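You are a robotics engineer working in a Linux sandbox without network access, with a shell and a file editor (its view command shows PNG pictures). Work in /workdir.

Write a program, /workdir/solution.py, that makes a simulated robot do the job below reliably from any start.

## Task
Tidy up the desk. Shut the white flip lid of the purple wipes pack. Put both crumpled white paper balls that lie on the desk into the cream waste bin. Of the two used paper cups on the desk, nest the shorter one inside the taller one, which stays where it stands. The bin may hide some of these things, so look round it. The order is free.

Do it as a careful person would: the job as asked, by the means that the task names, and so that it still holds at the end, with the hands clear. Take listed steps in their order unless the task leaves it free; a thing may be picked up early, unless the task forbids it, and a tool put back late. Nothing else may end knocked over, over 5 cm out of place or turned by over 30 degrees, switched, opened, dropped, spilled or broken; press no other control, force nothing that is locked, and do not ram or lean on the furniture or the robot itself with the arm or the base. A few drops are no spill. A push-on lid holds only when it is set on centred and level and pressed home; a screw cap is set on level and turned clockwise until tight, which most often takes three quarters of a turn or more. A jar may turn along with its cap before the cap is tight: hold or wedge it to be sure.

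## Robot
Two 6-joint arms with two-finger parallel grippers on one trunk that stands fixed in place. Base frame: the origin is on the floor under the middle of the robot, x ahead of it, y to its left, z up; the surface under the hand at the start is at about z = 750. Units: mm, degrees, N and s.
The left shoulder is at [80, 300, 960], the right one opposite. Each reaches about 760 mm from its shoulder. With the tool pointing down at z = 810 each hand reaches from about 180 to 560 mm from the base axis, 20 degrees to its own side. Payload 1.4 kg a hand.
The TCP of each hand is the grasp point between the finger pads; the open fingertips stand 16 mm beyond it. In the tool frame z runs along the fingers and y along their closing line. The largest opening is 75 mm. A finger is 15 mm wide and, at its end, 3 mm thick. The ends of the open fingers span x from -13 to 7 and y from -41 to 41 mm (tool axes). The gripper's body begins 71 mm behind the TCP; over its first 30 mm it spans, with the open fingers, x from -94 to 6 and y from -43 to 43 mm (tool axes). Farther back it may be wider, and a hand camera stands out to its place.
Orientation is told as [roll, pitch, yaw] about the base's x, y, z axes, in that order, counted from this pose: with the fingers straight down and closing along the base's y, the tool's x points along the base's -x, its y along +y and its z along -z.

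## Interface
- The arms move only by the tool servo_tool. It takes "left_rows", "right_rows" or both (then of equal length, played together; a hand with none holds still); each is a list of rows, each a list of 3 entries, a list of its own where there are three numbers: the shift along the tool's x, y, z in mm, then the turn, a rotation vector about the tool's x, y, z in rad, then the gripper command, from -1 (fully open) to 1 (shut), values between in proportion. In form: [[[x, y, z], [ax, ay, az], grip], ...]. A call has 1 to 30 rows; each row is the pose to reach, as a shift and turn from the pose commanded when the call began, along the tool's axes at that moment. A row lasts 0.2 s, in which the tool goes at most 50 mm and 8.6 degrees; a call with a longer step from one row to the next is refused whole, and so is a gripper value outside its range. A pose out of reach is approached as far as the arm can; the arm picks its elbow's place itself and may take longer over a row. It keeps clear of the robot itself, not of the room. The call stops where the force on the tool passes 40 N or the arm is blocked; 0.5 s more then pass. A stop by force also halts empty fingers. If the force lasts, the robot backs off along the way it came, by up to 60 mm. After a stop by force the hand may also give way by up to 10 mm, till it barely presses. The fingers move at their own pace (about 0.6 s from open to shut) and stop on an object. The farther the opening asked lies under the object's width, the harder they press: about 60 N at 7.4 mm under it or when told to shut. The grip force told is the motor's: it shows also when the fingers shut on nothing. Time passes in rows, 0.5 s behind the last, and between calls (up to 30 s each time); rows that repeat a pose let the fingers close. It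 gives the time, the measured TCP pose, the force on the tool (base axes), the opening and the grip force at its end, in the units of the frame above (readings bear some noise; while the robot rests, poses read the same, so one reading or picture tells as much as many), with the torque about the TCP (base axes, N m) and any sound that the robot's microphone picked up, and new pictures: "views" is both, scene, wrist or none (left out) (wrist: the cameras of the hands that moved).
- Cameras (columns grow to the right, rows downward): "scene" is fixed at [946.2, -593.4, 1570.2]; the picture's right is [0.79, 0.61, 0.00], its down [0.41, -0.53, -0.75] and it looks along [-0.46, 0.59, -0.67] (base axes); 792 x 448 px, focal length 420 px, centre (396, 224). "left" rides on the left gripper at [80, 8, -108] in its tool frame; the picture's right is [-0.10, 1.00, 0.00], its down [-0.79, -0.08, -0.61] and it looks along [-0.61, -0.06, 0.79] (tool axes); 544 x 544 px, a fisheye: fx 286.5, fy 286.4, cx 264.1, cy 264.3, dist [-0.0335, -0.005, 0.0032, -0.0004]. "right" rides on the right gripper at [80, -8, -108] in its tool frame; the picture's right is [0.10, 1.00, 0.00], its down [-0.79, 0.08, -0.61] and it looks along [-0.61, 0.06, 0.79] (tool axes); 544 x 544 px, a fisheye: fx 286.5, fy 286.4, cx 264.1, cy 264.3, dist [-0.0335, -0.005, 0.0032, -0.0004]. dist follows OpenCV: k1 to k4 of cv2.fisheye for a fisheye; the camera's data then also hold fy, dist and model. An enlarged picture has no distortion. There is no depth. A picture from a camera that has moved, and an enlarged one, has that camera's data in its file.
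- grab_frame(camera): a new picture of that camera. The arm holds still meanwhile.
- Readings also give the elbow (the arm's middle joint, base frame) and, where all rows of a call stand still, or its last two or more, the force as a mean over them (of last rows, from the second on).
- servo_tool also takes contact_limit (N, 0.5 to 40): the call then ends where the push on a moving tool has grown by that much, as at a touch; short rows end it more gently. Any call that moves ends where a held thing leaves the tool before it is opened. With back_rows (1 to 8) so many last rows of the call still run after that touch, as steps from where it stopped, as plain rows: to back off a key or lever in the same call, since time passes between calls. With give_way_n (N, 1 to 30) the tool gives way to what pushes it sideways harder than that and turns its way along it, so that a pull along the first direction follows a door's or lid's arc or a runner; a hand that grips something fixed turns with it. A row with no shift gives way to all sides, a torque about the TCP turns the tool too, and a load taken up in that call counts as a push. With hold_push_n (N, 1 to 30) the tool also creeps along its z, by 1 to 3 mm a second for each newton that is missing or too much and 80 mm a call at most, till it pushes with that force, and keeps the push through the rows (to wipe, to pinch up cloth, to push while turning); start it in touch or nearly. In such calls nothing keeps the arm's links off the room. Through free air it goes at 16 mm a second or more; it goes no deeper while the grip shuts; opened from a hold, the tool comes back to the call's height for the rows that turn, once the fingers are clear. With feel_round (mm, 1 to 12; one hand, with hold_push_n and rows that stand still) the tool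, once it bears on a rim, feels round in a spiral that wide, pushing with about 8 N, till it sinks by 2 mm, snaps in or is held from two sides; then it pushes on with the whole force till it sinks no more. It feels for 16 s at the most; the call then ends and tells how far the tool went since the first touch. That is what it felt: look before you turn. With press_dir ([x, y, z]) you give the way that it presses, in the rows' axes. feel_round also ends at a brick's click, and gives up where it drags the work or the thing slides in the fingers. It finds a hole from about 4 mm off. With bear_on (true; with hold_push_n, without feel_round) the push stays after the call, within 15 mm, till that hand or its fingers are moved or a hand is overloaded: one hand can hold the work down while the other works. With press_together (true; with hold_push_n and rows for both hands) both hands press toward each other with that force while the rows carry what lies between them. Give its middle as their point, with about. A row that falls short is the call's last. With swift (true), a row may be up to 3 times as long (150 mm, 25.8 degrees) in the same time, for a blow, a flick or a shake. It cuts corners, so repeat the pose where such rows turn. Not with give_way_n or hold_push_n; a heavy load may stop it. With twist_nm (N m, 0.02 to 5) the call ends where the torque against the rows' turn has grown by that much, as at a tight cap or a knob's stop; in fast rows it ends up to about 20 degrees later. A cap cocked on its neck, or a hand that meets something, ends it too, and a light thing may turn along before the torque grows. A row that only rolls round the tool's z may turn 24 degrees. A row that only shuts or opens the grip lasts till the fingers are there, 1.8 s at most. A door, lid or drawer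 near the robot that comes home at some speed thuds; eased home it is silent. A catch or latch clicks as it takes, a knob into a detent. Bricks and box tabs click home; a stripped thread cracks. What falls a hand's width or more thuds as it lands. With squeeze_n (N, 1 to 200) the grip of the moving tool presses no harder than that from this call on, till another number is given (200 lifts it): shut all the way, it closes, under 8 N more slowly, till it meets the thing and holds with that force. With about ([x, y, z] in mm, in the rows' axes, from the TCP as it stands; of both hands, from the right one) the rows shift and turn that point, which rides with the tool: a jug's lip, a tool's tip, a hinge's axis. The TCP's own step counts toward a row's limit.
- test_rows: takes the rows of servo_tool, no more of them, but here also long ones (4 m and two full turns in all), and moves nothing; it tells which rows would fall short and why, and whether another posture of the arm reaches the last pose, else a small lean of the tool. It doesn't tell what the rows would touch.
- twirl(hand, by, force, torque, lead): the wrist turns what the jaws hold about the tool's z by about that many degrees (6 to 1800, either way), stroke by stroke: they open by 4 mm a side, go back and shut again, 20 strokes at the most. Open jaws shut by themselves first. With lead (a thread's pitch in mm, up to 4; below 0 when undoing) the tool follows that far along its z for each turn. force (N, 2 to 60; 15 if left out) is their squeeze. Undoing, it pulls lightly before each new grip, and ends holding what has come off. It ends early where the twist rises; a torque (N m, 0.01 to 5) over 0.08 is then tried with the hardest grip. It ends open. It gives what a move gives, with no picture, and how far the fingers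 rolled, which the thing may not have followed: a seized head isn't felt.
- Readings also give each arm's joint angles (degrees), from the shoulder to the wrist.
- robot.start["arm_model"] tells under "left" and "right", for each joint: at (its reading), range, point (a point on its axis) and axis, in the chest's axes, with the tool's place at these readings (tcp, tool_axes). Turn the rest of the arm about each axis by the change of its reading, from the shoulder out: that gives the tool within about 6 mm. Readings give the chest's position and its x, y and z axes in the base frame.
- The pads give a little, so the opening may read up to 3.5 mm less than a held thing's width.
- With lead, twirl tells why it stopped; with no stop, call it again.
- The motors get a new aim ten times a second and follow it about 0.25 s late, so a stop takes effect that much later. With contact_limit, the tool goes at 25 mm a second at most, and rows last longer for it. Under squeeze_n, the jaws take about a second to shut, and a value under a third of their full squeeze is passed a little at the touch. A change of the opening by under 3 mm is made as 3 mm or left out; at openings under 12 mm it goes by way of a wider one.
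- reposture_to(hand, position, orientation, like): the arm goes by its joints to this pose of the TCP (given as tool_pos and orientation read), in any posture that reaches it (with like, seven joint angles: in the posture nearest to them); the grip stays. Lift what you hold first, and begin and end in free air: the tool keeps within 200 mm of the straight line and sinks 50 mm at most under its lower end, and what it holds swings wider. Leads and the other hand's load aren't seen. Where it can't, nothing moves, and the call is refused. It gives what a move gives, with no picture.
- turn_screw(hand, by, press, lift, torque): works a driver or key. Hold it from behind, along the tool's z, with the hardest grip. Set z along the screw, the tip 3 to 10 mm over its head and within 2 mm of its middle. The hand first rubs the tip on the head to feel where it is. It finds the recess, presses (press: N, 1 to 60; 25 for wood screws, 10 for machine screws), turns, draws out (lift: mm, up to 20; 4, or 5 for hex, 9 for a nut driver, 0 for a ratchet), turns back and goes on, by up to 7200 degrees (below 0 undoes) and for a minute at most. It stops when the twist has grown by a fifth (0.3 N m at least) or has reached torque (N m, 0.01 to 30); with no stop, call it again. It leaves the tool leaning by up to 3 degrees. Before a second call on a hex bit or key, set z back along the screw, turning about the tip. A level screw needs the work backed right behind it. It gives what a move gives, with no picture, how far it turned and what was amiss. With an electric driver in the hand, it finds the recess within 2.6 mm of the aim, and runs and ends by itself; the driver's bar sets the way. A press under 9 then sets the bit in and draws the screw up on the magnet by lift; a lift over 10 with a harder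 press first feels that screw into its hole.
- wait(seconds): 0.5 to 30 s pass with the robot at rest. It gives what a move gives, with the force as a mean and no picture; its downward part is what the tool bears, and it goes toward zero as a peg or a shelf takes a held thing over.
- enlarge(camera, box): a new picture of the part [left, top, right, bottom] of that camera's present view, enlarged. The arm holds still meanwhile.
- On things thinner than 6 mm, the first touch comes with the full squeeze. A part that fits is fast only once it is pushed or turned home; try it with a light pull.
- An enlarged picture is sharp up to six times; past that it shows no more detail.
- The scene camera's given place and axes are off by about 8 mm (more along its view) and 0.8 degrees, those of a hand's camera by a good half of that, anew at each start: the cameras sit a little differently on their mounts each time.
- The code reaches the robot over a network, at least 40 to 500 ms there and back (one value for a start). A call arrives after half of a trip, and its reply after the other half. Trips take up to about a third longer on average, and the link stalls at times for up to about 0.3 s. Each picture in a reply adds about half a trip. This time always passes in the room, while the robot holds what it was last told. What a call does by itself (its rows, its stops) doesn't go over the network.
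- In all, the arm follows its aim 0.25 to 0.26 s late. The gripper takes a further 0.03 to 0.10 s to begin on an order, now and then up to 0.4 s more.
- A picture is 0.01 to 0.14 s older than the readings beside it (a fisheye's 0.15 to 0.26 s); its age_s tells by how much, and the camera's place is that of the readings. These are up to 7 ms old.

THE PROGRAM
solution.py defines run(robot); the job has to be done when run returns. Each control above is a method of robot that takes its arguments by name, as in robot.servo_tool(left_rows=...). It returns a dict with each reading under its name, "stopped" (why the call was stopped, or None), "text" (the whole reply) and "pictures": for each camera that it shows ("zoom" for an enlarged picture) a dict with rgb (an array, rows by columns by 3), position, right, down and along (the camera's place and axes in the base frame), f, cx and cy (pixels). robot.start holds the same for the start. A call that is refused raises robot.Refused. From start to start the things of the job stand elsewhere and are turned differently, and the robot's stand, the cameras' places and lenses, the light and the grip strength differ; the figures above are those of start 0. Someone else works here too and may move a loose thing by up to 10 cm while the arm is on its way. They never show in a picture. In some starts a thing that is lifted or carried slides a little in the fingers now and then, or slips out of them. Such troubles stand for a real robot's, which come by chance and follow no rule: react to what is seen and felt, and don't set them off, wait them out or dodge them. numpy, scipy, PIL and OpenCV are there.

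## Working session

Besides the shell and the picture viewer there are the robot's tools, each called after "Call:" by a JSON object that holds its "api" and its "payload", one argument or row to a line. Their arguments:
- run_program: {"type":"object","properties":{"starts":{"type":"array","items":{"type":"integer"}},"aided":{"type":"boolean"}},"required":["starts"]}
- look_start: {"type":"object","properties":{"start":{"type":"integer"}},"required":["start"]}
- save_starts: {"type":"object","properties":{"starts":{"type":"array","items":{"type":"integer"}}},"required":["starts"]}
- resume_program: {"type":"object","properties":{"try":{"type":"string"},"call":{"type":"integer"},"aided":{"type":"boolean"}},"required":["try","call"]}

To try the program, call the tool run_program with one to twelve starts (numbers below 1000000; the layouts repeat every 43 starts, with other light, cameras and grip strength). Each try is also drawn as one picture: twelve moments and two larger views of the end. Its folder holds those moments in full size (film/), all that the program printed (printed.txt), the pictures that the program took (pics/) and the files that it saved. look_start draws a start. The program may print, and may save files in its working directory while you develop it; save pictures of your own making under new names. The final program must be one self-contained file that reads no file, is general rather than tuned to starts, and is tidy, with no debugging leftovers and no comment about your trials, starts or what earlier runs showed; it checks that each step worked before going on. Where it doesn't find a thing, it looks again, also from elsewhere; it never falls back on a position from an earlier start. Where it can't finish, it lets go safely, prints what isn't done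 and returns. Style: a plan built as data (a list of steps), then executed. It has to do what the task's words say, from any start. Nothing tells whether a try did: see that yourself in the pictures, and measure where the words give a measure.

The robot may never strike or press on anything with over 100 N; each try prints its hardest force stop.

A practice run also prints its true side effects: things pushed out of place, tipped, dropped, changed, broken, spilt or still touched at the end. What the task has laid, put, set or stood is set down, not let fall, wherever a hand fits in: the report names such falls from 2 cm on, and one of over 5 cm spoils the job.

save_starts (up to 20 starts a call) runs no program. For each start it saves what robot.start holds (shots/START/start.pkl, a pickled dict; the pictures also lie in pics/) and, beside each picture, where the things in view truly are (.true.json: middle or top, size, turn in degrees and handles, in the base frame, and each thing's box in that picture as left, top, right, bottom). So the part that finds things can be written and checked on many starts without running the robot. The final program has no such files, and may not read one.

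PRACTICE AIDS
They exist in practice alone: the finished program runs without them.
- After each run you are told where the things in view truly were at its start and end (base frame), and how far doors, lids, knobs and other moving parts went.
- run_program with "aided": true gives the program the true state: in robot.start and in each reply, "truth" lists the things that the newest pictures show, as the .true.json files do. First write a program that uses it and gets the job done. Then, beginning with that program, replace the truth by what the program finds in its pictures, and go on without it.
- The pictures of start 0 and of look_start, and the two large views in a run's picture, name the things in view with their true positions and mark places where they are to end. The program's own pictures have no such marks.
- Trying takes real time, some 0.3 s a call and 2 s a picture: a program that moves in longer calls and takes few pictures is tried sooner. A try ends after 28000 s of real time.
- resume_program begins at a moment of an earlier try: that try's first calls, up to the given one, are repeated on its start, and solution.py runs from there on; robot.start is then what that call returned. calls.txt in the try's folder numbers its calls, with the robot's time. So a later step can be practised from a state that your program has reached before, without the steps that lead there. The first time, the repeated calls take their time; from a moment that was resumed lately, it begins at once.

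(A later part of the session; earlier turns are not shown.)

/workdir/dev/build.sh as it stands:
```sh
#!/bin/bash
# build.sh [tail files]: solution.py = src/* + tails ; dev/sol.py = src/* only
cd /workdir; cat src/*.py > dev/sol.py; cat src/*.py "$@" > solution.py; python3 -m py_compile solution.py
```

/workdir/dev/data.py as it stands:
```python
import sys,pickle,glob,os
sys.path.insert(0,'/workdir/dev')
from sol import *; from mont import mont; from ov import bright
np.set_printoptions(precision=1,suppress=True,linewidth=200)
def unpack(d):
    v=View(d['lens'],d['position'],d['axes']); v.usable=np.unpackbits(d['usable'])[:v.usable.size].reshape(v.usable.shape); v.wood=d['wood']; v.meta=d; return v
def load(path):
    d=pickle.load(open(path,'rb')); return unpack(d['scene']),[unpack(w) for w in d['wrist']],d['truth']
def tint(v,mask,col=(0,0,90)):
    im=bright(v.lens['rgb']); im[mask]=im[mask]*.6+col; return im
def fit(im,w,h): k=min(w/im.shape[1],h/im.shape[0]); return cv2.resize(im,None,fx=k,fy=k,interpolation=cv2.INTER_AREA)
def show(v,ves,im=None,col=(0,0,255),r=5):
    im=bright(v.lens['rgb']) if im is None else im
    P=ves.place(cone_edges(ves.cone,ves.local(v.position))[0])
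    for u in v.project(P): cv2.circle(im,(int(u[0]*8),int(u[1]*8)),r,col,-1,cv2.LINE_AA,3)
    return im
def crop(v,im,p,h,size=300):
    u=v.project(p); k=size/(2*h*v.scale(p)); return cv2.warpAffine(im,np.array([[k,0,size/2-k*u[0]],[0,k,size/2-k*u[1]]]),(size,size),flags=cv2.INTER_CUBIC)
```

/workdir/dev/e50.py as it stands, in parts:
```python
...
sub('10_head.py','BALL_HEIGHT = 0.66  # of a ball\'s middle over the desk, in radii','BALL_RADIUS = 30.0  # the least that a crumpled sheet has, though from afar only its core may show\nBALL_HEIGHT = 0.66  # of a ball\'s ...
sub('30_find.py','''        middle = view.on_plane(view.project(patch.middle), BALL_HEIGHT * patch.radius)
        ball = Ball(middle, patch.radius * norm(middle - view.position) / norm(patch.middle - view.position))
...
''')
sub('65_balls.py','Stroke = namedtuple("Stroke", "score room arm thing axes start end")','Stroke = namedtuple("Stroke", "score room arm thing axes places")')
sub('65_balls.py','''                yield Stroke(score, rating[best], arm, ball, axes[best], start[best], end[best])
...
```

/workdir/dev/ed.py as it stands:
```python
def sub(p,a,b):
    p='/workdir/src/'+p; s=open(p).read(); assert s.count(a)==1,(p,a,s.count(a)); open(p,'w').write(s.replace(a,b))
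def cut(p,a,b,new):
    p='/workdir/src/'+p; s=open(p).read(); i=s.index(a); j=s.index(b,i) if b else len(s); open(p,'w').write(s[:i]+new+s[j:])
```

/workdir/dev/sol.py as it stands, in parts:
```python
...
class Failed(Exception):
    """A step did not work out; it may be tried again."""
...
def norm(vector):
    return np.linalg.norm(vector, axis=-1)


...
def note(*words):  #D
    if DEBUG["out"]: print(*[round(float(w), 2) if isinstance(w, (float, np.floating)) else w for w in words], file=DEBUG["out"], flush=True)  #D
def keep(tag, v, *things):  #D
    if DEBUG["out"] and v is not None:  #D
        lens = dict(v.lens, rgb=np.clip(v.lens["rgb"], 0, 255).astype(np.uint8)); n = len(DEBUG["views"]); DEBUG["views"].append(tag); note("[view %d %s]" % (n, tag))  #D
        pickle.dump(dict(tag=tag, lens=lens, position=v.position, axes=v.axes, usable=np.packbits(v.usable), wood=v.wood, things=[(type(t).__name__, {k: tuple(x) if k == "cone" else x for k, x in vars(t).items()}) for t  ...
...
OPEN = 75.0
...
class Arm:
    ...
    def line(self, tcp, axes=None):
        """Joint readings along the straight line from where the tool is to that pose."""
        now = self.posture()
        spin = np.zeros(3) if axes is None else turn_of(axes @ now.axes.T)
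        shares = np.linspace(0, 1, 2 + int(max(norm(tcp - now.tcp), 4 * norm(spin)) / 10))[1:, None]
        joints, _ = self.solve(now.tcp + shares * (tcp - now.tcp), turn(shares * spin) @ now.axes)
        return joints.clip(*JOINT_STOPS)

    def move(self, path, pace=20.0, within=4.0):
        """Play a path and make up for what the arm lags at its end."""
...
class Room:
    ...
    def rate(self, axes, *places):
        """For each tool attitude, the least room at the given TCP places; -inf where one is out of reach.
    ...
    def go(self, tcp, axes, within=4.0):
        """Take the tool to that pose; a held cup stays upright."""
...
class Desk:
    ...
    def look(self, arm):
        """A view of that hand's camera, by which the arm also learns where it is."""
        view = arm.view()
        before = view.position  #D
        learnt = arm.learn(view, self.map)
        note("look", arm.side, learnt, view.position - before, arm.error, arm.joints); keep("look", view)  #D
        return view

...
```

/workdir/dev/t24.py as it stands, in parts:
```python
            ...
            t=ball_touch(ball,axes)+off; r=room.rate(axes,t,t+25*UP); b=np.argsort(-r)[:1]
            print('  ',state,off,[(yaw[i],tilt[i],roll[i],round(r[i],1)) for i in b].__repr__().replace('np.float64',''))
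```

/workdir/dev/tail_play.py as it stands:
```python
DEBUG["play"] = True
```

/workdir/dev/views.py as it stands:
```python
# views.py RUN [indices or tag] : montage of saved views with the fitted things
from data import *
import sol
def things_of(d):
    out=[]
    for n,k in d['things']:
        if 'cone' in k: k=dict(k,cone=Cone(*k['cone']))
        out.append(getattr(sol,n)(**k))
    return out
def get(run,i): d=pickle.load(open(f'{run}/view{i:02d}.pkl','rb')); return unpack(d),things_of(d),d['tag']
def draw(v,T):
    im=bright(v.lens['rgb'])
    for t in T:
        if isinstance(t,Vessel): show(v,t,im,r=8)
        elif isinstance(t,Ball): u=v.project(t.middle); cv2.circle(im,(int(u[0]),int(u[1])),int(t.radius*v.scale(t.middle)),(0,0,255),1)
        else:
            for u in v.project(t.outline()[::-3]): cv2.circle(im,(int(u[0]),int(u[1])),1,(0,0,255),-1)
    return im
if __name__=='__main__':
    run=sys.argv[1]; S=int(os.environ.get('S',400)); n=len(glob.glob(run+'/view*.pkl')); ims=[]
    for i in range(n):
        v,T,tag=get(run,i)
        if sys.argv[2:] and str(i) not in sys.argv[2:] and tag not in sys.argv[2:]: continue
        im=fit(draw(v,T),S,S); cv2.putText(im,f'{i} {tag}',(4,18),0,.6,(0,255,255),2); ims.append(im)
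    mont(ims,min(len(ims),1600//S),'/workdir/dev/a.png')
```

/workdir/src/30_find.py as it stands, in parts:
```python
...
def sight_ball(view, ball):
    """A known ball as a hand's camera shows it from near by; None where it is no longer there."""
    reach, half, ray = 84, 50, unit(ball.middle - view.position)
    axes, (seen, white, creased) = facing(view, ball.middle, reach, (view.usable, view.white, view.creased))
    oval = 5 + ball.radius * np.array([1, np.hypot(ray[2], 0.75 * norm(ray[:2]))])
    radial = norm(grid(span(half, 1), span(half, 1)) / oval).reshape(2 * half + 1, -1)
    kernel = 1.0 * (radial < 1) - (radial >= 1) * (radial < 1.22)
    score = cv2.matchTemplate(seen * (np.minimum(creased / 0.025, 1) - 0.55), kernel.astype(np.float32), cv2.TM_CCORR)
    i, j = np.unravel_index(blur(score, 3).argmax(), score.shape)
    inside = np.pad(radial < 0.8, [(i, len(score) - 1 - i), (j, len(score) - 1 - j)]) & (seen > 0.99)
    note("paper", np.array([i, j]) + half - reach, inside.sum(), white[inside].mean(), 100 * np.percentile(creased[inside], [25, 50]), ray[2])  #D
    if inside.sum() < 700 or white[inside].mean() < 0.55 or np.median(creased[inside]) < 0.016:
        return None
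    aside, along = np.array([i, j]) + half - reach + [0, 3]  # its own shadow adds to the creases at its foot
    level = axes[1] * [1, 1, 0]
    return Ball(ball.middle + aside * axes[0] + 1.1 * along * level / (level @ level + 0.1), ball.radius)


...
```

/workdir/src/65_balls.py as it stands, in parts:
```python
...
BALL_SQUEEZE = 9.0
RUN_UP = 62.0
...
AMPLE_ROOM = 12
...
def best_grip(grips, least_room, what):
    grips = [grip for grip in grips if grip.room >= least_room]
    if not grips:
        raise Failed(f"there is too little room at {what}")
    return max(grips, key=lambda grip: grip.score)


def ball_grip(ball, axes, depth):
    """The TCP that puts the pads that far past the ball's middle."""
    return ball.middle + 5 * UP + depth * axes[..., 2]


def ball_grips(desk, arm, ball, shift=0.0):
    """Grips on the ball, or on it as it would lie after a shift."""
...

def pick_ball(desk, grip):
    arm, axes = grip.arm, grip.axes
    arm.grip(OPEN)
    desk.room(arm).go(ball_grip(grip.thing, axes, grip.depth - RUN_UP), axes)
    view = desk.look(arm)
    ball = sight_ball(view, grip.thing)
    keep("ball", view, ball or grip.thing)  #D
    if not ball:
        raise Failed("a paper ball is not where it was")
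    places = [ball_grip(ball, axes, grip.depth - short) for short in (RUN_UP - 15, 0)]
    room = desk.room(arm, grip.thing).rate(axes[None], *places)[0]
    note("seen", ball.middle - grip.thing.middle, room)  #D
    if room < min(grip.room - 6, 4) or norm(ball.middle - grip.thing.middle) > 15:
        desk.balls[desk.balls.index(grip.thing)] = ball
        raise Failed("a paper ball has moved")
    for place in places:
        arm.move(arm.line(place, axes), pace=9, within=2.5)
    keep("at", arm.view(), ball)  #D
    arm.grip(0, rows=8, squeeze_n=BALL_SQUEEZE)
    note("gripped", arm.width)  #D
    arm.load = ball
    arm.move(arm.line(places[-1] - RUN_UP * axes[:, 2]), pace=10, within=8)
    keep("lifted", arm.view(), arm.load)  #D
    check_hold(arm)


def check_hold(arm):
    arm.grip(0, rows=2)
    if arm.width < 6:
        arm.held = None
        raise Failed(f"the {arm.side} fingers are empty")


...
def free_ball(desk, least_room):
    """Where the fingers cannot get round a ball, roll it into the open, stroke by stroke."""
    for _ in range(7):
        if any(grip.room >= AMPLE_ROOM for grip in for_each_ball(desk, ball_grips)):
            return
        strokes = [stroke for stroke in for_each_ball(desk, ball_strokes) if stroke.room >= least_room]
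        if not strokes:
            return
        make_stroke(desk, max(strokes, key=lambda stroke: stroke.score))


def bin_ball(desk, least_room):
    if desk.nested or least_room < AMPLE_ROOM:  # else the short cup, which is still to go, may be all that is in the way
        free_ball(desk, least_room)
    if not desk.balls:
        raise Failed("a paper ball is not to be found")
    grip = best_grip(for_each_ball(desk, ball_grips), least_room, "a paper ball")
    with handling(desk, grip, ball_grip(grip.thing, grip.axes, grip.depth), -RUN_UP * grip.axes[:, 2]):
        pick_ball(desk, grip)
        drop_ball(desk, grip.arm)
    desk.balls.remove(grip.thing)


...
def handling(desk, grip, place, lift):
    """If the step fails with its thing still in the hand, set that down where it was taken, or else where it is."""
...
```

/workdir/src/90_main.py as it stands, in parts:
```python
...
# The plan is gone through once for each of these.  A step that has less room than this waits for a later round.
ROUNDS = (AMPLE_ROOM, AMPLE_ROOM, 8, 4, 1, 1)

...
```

```bash
cd /workdir; grep -v "^  play\|^\[view.*\(look\|held\|cup\)\|^pack\|^cups\|^held\|^cup \|^  over" runs/040_start6010/out.txt | sed 's/np.float64//g; s/array//g' | awk '/^nest plan/{n++; if(n%4!=1) next} {print}' | cut -c1-210 | sed -n '24,140p'
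```

```text
[view 7 at]
gripped 26.5
[view 8 lifted]
drop -40.0 55.0 50.0 -10.0 32.17
again 255.0 [566.1 -79.6 750. ] [ 0.3 -0.   0. ] 0.7
[view 9 again]
[view 10 dropped]
== look over the desk
[view 11 survey]
survey [] ('Vessel', ([565.9, -79.6, 877.5])) ('Vessel', ([ 558.4, -321.6,  799. ])) ('Vessel', ([ 821. , -261.4,  807.5])) ('Pack', ([653.5, 162.5, 784. ])) ('Ball', ([ 709.4, -300.9,  771.8]))
== put the other paper ball into the bin 12
ball grip right [ 709.4 -300.9  771.8] 0 27.0 49.0 0.0 8.26
ball grip right [ 709.4 -300.9  771.8] -7 27.0 49.0 0.0 8.71
ball grip right [ 709.4 -300.9  771.8] -14 27.0 49.0 0.0 7.8
FAILED put the other paper ball into the bin there is too little room at a paper ball
== shut the lid of the wipes pack 12
lid left -10.0 37.5 23.46
look left True [-0.2  0.2  0.1] [-0.  -0.6  0.1  0.6 -2.   2.2  0.2  0.3  0.8 -3.5 -2.9 -0.1  0.1 -0.7] [ 1.2 48.1 60.3 33.8 -4.9  6.6]
lid seen [-3.   1.5  0. ] 0.0 0.49 [-6.  3.  0.] 3.0 0.23
[view 13 lid]
[view 14 lid]
press 14 [ 0.3 -0.1  1. ] [ 3.  -0.5 -0.3] [2.9, -0.9, 5.3] None True
[view 15 lid]
== look over the desk
[view 16 survey]
survey [] ('Vessel', ([565.9, -79.5, 877.5])) ('Vessel', ([ 558.3, -321.6,  799. ])) ('Vessel', ([ 821. , -261.3,  807.5])) ('Pack', ([650.5, 164. , 784. ])) ('Ball', ([ 709.4, -300.9,  771.8]))
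== nest the short cup in the tall one 12
nest plan right 38 -2.5 74.0 12 2.88 2.46
FAILED nest the short cup in the tall one there is too little room at the cups
== put the other paper ball into the bin 12
ball grip right [ 709.4 -300.9  771.8] 0 27.0 49.0 0.0 8.3
ball grip right [ 709.4 -300.9  771.8] -7 27.0 49.0 0.0 8.77
ball grip right [ 709.4 -300.9  771.8] -14 27.0 49.0 0.0 7.85
FAILED put the other paper ball into the bin there is too little room at a paper ball
== nest the short cup in the tall one 12
nest plan right 38 -2.5 74.0 12 2.88 2.46
FAILED nest the short cup in the tall one there is too little room at the cups
== put the other paper ball into the bin 8
ball grip right [ 709.4 -300.9  771.8] 0 27.0 49.0 0.0 8.3
ball grip right [ 709.4 -300.9  771.8] -7 27.0 49.0 0.0 8.77
ball grip right [ 709.4 -300.9  771.8] -14 27.0 49.0 0.0 7.85
ball grip right [ 709.4 -300.9  771.8] 0 0.0 45.0 15.0 4.98
ball grip right [ 709.4 -300.9  771.8] 0 0.0 41.0 15.0 3.45
ball grip right [ 709.4 -300.9  771.8] 0 18.0 41.0 15.0 0.88
ball grip right [ 709.4 -300.9  771.8] 0 -9.0 37.0 0.0 7.71
ball grip right [ 709.4 -300.9  771.8] 0 9.0 29.0 15.0 1.76
ball grip right [ 709.4 -300.9  771.8] 0 -18.0 37.0 0.0 1.24
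ball grip right [ 709.4 -300.9  771.8] 0 -9.0 37.0 0.0 0.39
ball grip right [ 709.4 -300.9  771.8] 0 0.0 25.0 30.0 5.9
ball grip right [ 709.4 -300.9  771.8] 0 18.0 41.0 0.0 8.43
ball grip right [ 709.4 -300.9  771.8] 0 9.0 37.0 15.0 11.15
ball grip right [ 709.4 -300.9  771.8] 0 45.0 53.0 0.0 24.1
stroke -120.09 120 0 15.71 24.1 45.0 60.0 0.0
stroke -120.09 120 9 17.0 24.1 42.0 60.0 15.0
ball grip right [ 709.4 -300.9  771.8] 0 18.0 45.0 0.0 9.25
ball grip right [ 709.4 -300.9  771.8] 0 0.0 45.0 0.0 13.38
stroke -100.09 80 0 19.26 13.38 33.0 51.0 0.0
stroke -100.09 80 9 18.43 13.38 33.0 51.0 0.0
ball grip right [ 709.4 -300.9  771.8] 0 9.0 45.0 0.0 25.07
stroke -100.09 120 0 19.26 25.07 33.0 51.0 0.0
stroke -100.09 120 9 18.43 25.07 33.0 51.0 0.0
stroke [([ 701.1, -306.3,  826.8]), ([ 701.1, -306.3,  794.8]), ([ 688.8, -375.2,  794.8]), ([ 688.8, -375.2,  839.8])] 19.26
look right True [-2.8  0.1  0.6] [-0.3 -0.1 -0.3 -2.3  0.6  0.9  0.2  0.4  0.6 -5.8 -3.8  0.7 -0.5 -0.7] [ -5.6  73.2  34.1  30.9  28.8 -28.3]
[view 18 stroke]
[view 19 survey]
survey [] ('Vessel', ([566.3, -79.4, 877.5])) ('Vessel', ([ 558.3, -321.6,  799. ])) ('Vessel', ([ 821. , -261.4,  807.5])) ('Pack', ([650.5, 164. , 784. ])) ('Ball', ([ 709.6, -301.4,  771.8]))
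ball grip right [ 709.6 -301.4  771.8] 0 -18.0 49.0 0.0 6.76
ball grip right [ 709.6 -301.4  771.8] -7 27.0 49.0 0.0 8.73
ball grip right [ 709.6 -301.4  771.8] -14 27.0 49.0 0.0 7.82
ball grip right [ 709.6 -301.4  771.8] 0 0.0 45.0 15.0 5.03
ball grip right [ 709.6 -301.4  771.8] 0 0.0 41.0 15.0 3.58
ball grip right [ 709.6 -301.4  771.8] 0 18.0 41.0 15.0 1.45
ball grip right [ 709.6 -301.4  771.8] 0 -9.0 37.0 0.0 7.18
ball grip right [ 709.6 -301.4  771.8] 0 -18.0 37.0 0.0 1.36
ball grip right [ 709.6 -301.4  771.8] 0 -9.0 37.0 0.0 0.75
ball grip right [ 709.6 -301.4  771.8] 0 18.0 33.0 15.0 1.1
ball grip right [ 709.6 -301.4  771.8] 0 0.0 25.0 30.0 6.21
ball grip right [ 709.6 -301.4  771.8] 0 45.0 57.0 0.0 5.1
ball grip right [ 709.6 -301.4  771.8] 0 9.0 37.0 15.0 11.54
ball grip right [ 709.6 -301.4  771.8] 0 45.0 53.0 0.0 24.28
stroke -120.13 120 0 16.38 24.28 48.0 60.0 -15.0
stroke -120.13 120 9 15.92 24.28 45.0 60.0 0.0
ball grip right [ 709.6 -301.4  771.8] 0 27.0 53.0 15.0 6.68
ball grip right [ 709.6 -301.4  771.8] 0 0.0 45.0 0.0 13.57
stroke -100.13 80 0 16.34 13.57 36.0 54.0 0.0
stroke -100.13 80 9 17.99 13.57 30.0 51.0 0.0
ball grip right [ 709.6 -301.4  771.8] 0 18.0 49.0 0.0 25.9
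stroke -100.13 120 0 16.34 25.9 36.0 54.0 0.0
stroke -100.13 120 9 17.99 25.9 30.0 51.0 0.0
stroke [([ 701.2, -307.6,  826.2]), ([ 701.2, -307.6,  794.2]), ([ 688.9, -376.5,  794.2]), ([ 688.9, -376.5,  839.2])] 16.34
look right True [0.1 0.4 0.3] [-0.2 -0.1 -0.3 -2.2  0.5  1.   0.2  0.4  0.5 -6.1 -3.7  0.7 -0.5 -0.8] [ -6.5  73.8  34.9  27.5  32.9 -29.7]
[view 21 stroke]
[view 22 survey]
survey [] ('Vessel', ([566.3, -79.4, 877.5])) ('Vessel', ([ 558.3, -321.6,  799. ])) ('Vessel', ([ 821. , -261.4,  807.5])) ('Pack', ([650.5, 164. , 784. ])) ('Ball', ([ 706.7, -301.5,  771.8]))
ball grip right [ 706.7 -301.5  771.8] 0 18.0 45.0 -15.0 9.02
ball grip right [ 706.7 -301.5  771.8] -7 27.0 49.0 0.0 6.5
ball grip right [ 706.7 -301.5  771.8] -14 -18.0 45.0 0.0 6.04
ball grip right [ 706.7 -301.5  771.8] 0 0.0 45.0 15.0 3.77
ball grip right [ 706.7 -301.5  771.8] 0 -9.0 41.0 0.0 1.67
ball grip right [ 706.7 -301.5  771.8] 0 18.0 41.0 15.0 1.15
ball grip right [ 706.7 -301.5  771.8] 0 -9.0 37.0 0.0 7.82
ball grip right [ 706.7 -301.5  771.8] 0 9.0 33.0 -30.0 0.3
ball grip right [ 706.7 -301.5  771.8] 0 0.0 25.0 30.0 3.92
ball grip right [ 706.7 -301.5  771.8] 0 18.0 41.0 0.0 6.95
ball grip right [ 706.7 -301.5  771.8] 0 9.0 37.0 15.0 11.75
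ball grip right [ 706.7 -301.5  771.8] 0 45.0 53.0 0.0 22.68
stroke -120.14 120 0 14.08 22.68 45.0 60.0 0.0
stroke -120.14 120 9 15.36 22.68 42.0 60.0 15.0
ball grip right [ 706.7 -301.5  771.8] 0 18.0 45.0 0.0 7.0
ball grip right [ 706.7 -301.5  771.8] 0 27.0 53.0 0.0 14.24
stroke -100.14 80 0 17.06 14.24 33.0 51.0 0.0
stroke -100.14 80 9 15.83 14.24 33.0 51.0 0.0
ball grip right [ 706.7 -301.5  771.8] 0 9.0 45.0 0.0 25.07
stroke -100.14 120 0 17.06 25.07 33.0 51.0 0.0
stroke -100.14 120 9 15.83 25.07 33.0 51.0 0.0
stroke [([ 698.4, -306.9,  826.8]), ([ 698.4, -306.9,  794.8]), ([ 686.1, -375.8,  794.8]), ([ 686.1, -375.8,  839.8])] 17.06
look right True [ 0.1  0.1 -0.2] [-0.2 -0.1 -0.3 -2.2  0.5  1.   0.2  0.4  0.5 -6.1 -3.5  0.6 -0.5 -0.7] [ -5.7  73.4  33.9  30.8  28.6 -28.2]
```

```bash
cd /workdir; grep "^survey\|^stroke \[\|^seen\|^paper\|^gripped\|^==\|^FAIL\|^\[view.*\(stroke\|ball\|at\|lifted\)\|^placing" runs/040_start6010/out.txt | sed 's/np.float64//g; s/array//g; s/(.Vessel., (\[56[56].*Pack.*784. \]))//' | cut -c1-170 | sed -n '30,120p'; grep -A12 "^stroke \[" runs/040_start6010/out.txt | sed -n '1,13p' | cut -c1-200; cd dev; S=400 python3 views.py ../runs/040_start6010 stroke ball at
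```

```text
stroke [([ 698.4, -306.9,  826.8]), ([ 698.4, -306.9,  794.8]), ([ 686.1, -375.8,  794.8]), ([ 686.1, -375.8,  839.8])] 17.06
[view 24 stroke]
survey []  ('Ball', ([ 702.4, -350.5,  770.5]))
stroke [([ 693.6, -356.9,  824.3]), ([ 693.6, -356.9,  792.3]), ([ 653.9, -414.6,  792.3]), ([ 653.9, -414.6,  837.3])] 24.95
[view 27 stroke]
survey []  ('Ball', ([ 700.2, -359.5,  772.4]))
paper [0 3] 2477 0.88 [3.3 4.1] -0.37
[view 30 ball]
seen [10.1  2.2  0. ] -inf
FAILED put the other paper ball into the bin a paper ball has moved
== look over the desk
survey []  ('Ball', ([ 700. , -361. ,  772.4]))
== nest the short cup in the tall one 8
placing 5.0 -9.0 0 26.37 76.93
survey []  ('Ball', ([ 699.3, -360.3,  772.4]))
== put the other paper ball into the bin 4
paper [1 3] 2485 0.87 [3.4 4.4] -0.38
[view 47 ball]
seen [10.3  0.   0. ] -inf
FAILED put the other paper ball into the bin a paper ball has moved
== look over the desk
survey []  ('Ball', ([ 699.3, -360.3,  772.4]))
== put the other paper ball into the bin 1
paper [1 3] 2481 0.77 [3.4 4.3] -0.37
[view 50 ball]
seen [10.4  0.   0. ] -inf
FAILED put the other paper ball into the bin a paper ball has moved
== look over the desk
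survey []  ('Ball', ([ 699.3, -360.3,  772.4]))
== put the other paper ball into the bin 1
paper [1 2] 2481 0.82 [3.3 4.2] -0.37
[view 53 ball]
seen [8.7 0.2 0. ] 9.0
[view 54 at]
gripped 36.0
[view 55 lifted]
== look over the desk
survey [] 
stroke [array([ 701.1, -306.3,  826.8]), array([ 701.1, -306.3,  794.8]), array([ 688.8, -375.2,  794.8]), array([ 688.8, -375.2,  839.8])] 19.26
  play 27 want [ 15.6  82.4 -85.6 -35.8  29.4 -25.7] left [-0.1  0.5 -0.8  0.3  0.2  0.1] [ 0.8 -0.  -0.2] at [73.2 34.1] 
look right True [-2.8  0.1  0.6] [-0.3 -0.1 -0.3 -2.3  0.6  0.9  0.2  0.4  0.6 -5.8 -3.8  0.7 -0.5 -0.7] [ -5.6  73.2  34.1  30.9  28.8 -28.3]
[view 17 look]
  play 1 want [ 0.1  2.4 -4.6  1.9  0.2  0. ] left [ 0.1  0.4 -1.   0.5  0.2  0. ] [0.7 1.  0.9] at [75.2 30.5] 
  play 6 want [ 0.1  2.2  2.7 -5.   0.2  0. ] left [ 0.2  0.8 -0.4  1.3 -0.2  0. ] [-4.9  1.7 -9.7] at [76.6 33.6] 
  play 2 want [ 0.2  0.8 -0.4  1.3 -0.2  0. ] left [ 0.1  0.4 -0.1  1.6 -0.1  0. ] [-5.9  0.9 -7.9] at [77.  33.3] 
  play 2 want [ 0.1  0.4 -0.1  1.6 -0.1  0. ] left [ 0.1 -0.2  0.9  0.7 -0.1  0. ] [-5.1  0.8 -5.8] at [77.6 32.3] 
[view 18 stroke]
  play 20 want [-6.9  1.6 -3.4  6.4  4.6 -6.1] left [-0.   0.2 -0.6  0.4  0.3  0. ] [-0.1  0.4  0.5] at [79.  29.5] 
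  play 12 want [-0.  -2.5 -5.3  7.9  0.3  0. ] left [-0.   0.   0.5  0.2  0.1  0. ] [-2.2  0.3 -3.6] at [76.5 23.7] 
  play 25 want [ -8.5 -85.5  97.6  25.1 -34.1  31.5] left [ 0.2 -0.   0.3 -0.  -0.3  0.1] [-1.2  0.3 -1.1] at [ -8.9 118.9] 
cups (array([ 816.4, -266.4,  750. ]), 0.68, 0.98) (array([ 558.3, -321.6,  750. ]), 0.95, 0.77)
```

View /workdir/dev/a.png

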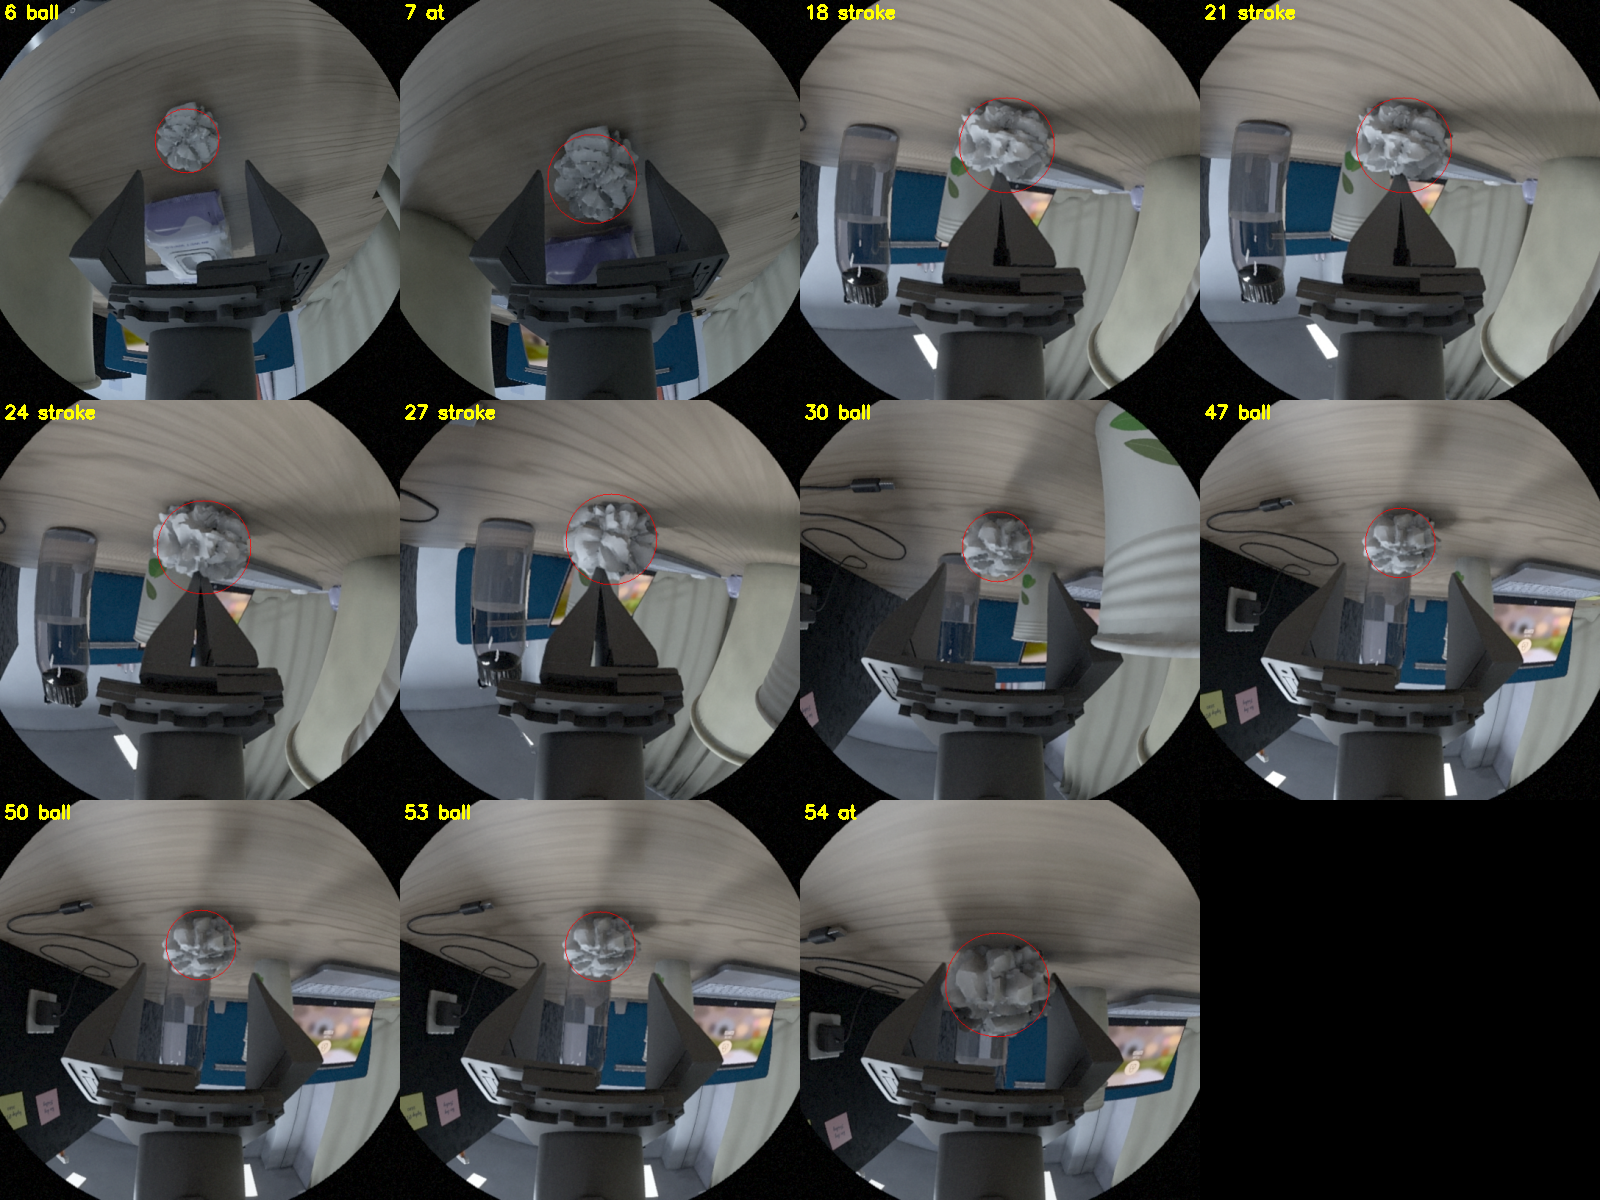

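```bash
cd /workdir/dev; python3 - <<'EOF'
from ed import *
cut('65_balls.py','def pick_ball(desk, grip):','def check_hold','''def approach_ball(desk, grip, least_room):
    """Bring the hand before the ball.  Gives a grip that suits the ball as it shows from there."""
    arm = grip.arm
    arm.grip(OPEN)
    for _ in range(4):
        desk.room(arm).go(ball_grip(grip.thing, grip.axes, grip.depth - RUN_UP), grip.axes)
        view = desk.look(arm)
        ball = sight_ball(view, grip.thing)
        keep("ball", view, ball or grip.thing)  #D
        if not ball:
            break
        desk.balls[desk.balls.index(grip.thing)] = ball
        places = [ball_grip(ball, grip.axes, grip.depth - short) for short in (RUN_UP - 15, 0)]
        room = desk.room(arm, ball).rate(grip.axes[None], *places)[0]
        note("seen", ball.middle - grip.thing.middle, room)  #D
        if room > min(grip.room - 6, 4) and norm(ball.middle - grip.thing.middle) < 15:
            return grip._replace(thing=ball)
        grip = best_grip(ball_grips(desk, arm, ball), min(least_room, 6), "a paper ball")
    desk.tried.append(grip.thing)
    raise Failed("a paper ball is not where it was")


def pick_ball(grip):
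    arm, axes, ball = grip.arm, grip.axes, grip.thing
    for short in (RUN_UP - 15, 0):
        arm.move(arm.line(ball_grip(ball, axes, grip.depth - short), axes), pace=9, within=2.5)
    keep("at", arm.view(), ball)  #D
    arm.grip(0, rows=8, squeeze_n=BALL_SQUEEZE)
    note("gripped", arm.width)  #D
    arm.load = ball
    arm.move(arm.line(ball_grip(ball, axes, grip.depth - RUN_UP)), pace=10, within=8)
    keep("lifted", arm.view(), arm.load)  #D
    check_hold(arm)


''')
sub('65_balls.py','''    with handling(desk, grip, ball_grip(grip.thing, grip.axes, grip.depth), -RUN_UP * grip.axes[:, 2]):
        pick_ball(desk, grip)
''','''    desk.surveyed = False
    grip = approach_ball(desk, grip, least_room)
    with handling(desk, grip, ball_grip(grip.thing, grip.axes, grip.depth), -RUN_UP * grip.axes[:, 2]):
        pick_ball(grip)
''')
sub('65_balls.py','if any(grip.room >= AMPLE_ROOM for grip in','if any(grip.room >= least_room for grip in')
sub('30_find.py','1.1 * along * level / (level @ level + 0.1)','1.2 * along * level / (level @ level + 0.2)')
sub('90_main.py','ROUNDS = (AMPLE_ROOM, AMPLE_ROOM, 8, 4, 1, 1)','ROUNDS = (AMPLE_ROOM, AMPLE_ROOM, 8, 8, 4, 4, 1, 1, 1)')
EOF
cd ..; bash dev/build.sh dev/tail_play.py; for d in runs/0[1-4]*; do [ -f $d/out.txt ] && grep "^held" $d/out.txt | python3 -c "
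import sys,re
L=[[float(x) for x in re.findall(r'-?\d+\.?\d*',l)] for l in sys.stdin]
L=[l for l in L if len(l)==9]
big=[l for l in L[1:] if max(map(abs,l[1:7]))>2.5]
if big: print('$d'[5:],big)"; done
```

```text
015_start0 [[0.87, -0.3, 0.2, -0.5, -0.2, 3.9, -0.0, 0.88, 60.8]]
016_start0 [[0.84, -0.6, 0.0, -0.6, -0.4, 3.7, 0.0, 0.93, 59.5]]
017_start13 [[0.87, -0.4, 0.2, -0.5, -0.6, 3.1, -0.0, 0.95, 62.0]]
017_start15 [[0.87, -0.5, -0.3, -0.4, 0.1, 3.2, 0.0, 1.0, 59.8]]
017_start5 [[0.87, -0.8, 0.2, -0.5, -0.1, 3.0, -0.0, 0.88, 61.0], [0.9, 1.0, -0.4, 0.7, 0.7, -3.0, -0.0, 0.86, 61.0], [0.84, -0.4, -0.0, -0.6, -1.8, 2.6, -0.0, 0.93, 59.2], [0.87, 0.6, -0.3, 0.8, 0.9, -3.3, 0.0, 0.93, 59.2], [0.84, -1.0, 0.3, -0.7, -0.9, 3.5, -0.0, 0.91, 59.2], [0.9, 0.8, -0.6, 0.6, 1.0, -3.2, 0.0, 0.81, 61.2], [0.87, -0.9, 0.5, -0.7, -1.2, 4.0, 0.0, 0.91, 62.2]]
018_start19 [[0.87, -0.3, 0.2, -0.9, -0.0, -2.9, -0.0, 0.85, 62.3]]
018_start20 [[0.84, -0.7, 0.3, -0.6, -0.2, 3.0, 0.0, 0.94, 59.8]]
018_start21 [[0.9, -0.5, -0.5, 0.5, 4.2, -2.6, 0.0, 0.87, 58.7], [0.87, 0.2, 0.5, -0.4, -3.7, 1.3, 0.0, 0.89, 58.7]]
018_start5 [[0.9, -7.2, -1.0, 2.6, 0.7, 0.3, -0.0, 0.85, 63.5]]
021_start1 [[0.87, -0.3, -0.4, -0.4, -0.2, 2.7, -0.0, 0.98, 60.5]]
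021_start8 [[0.9, 3.5, 0.2, -0.7, 0.4, -1.9, 0.0, 0.87, 62.1]]
029_start30 [[0.9, -0.1, 0.2, 0.3, 0.5, -5.6, -0.0, 0.94, 61.9], [0.87, -0.1, 0.1, -0.4, -0.5, 5.7, 0.0, 0.96, 61.9]]
035_start23 [[0.87, 0.1, 1.2, 5.8, 1.8, 4.3, -0.0, 0.89, 57.2]]
035_start25 [[0.84, 1.7, -2.2, 3.9, -2.2, 2.5, -0.0, 0.93, 54.8]]
035_start28 [[0.93, -2.0, 1.7, -1.2, 3.8, 7.1, 0.0, 0.79, 61.8], [0.9, 1.9, -1.1, 1.4, -4.2, -7.4, 0.0, 0.9, 61.8]]
035_start29 [[0.84, 3.4, 0.2, 1.1, 0.3, 4.1, 0.0, 0.92, 56.1]]
036_start8 [[0.84, -0.7, 0.4, -0.6, -0.7, 3.7, -0.0, 0.83, 58.6]]
040_start5000 [[0.84, -1.1, -0.3, -0.8, 0.2, 4.5, -0.0, 0.9, 58.6]]
```

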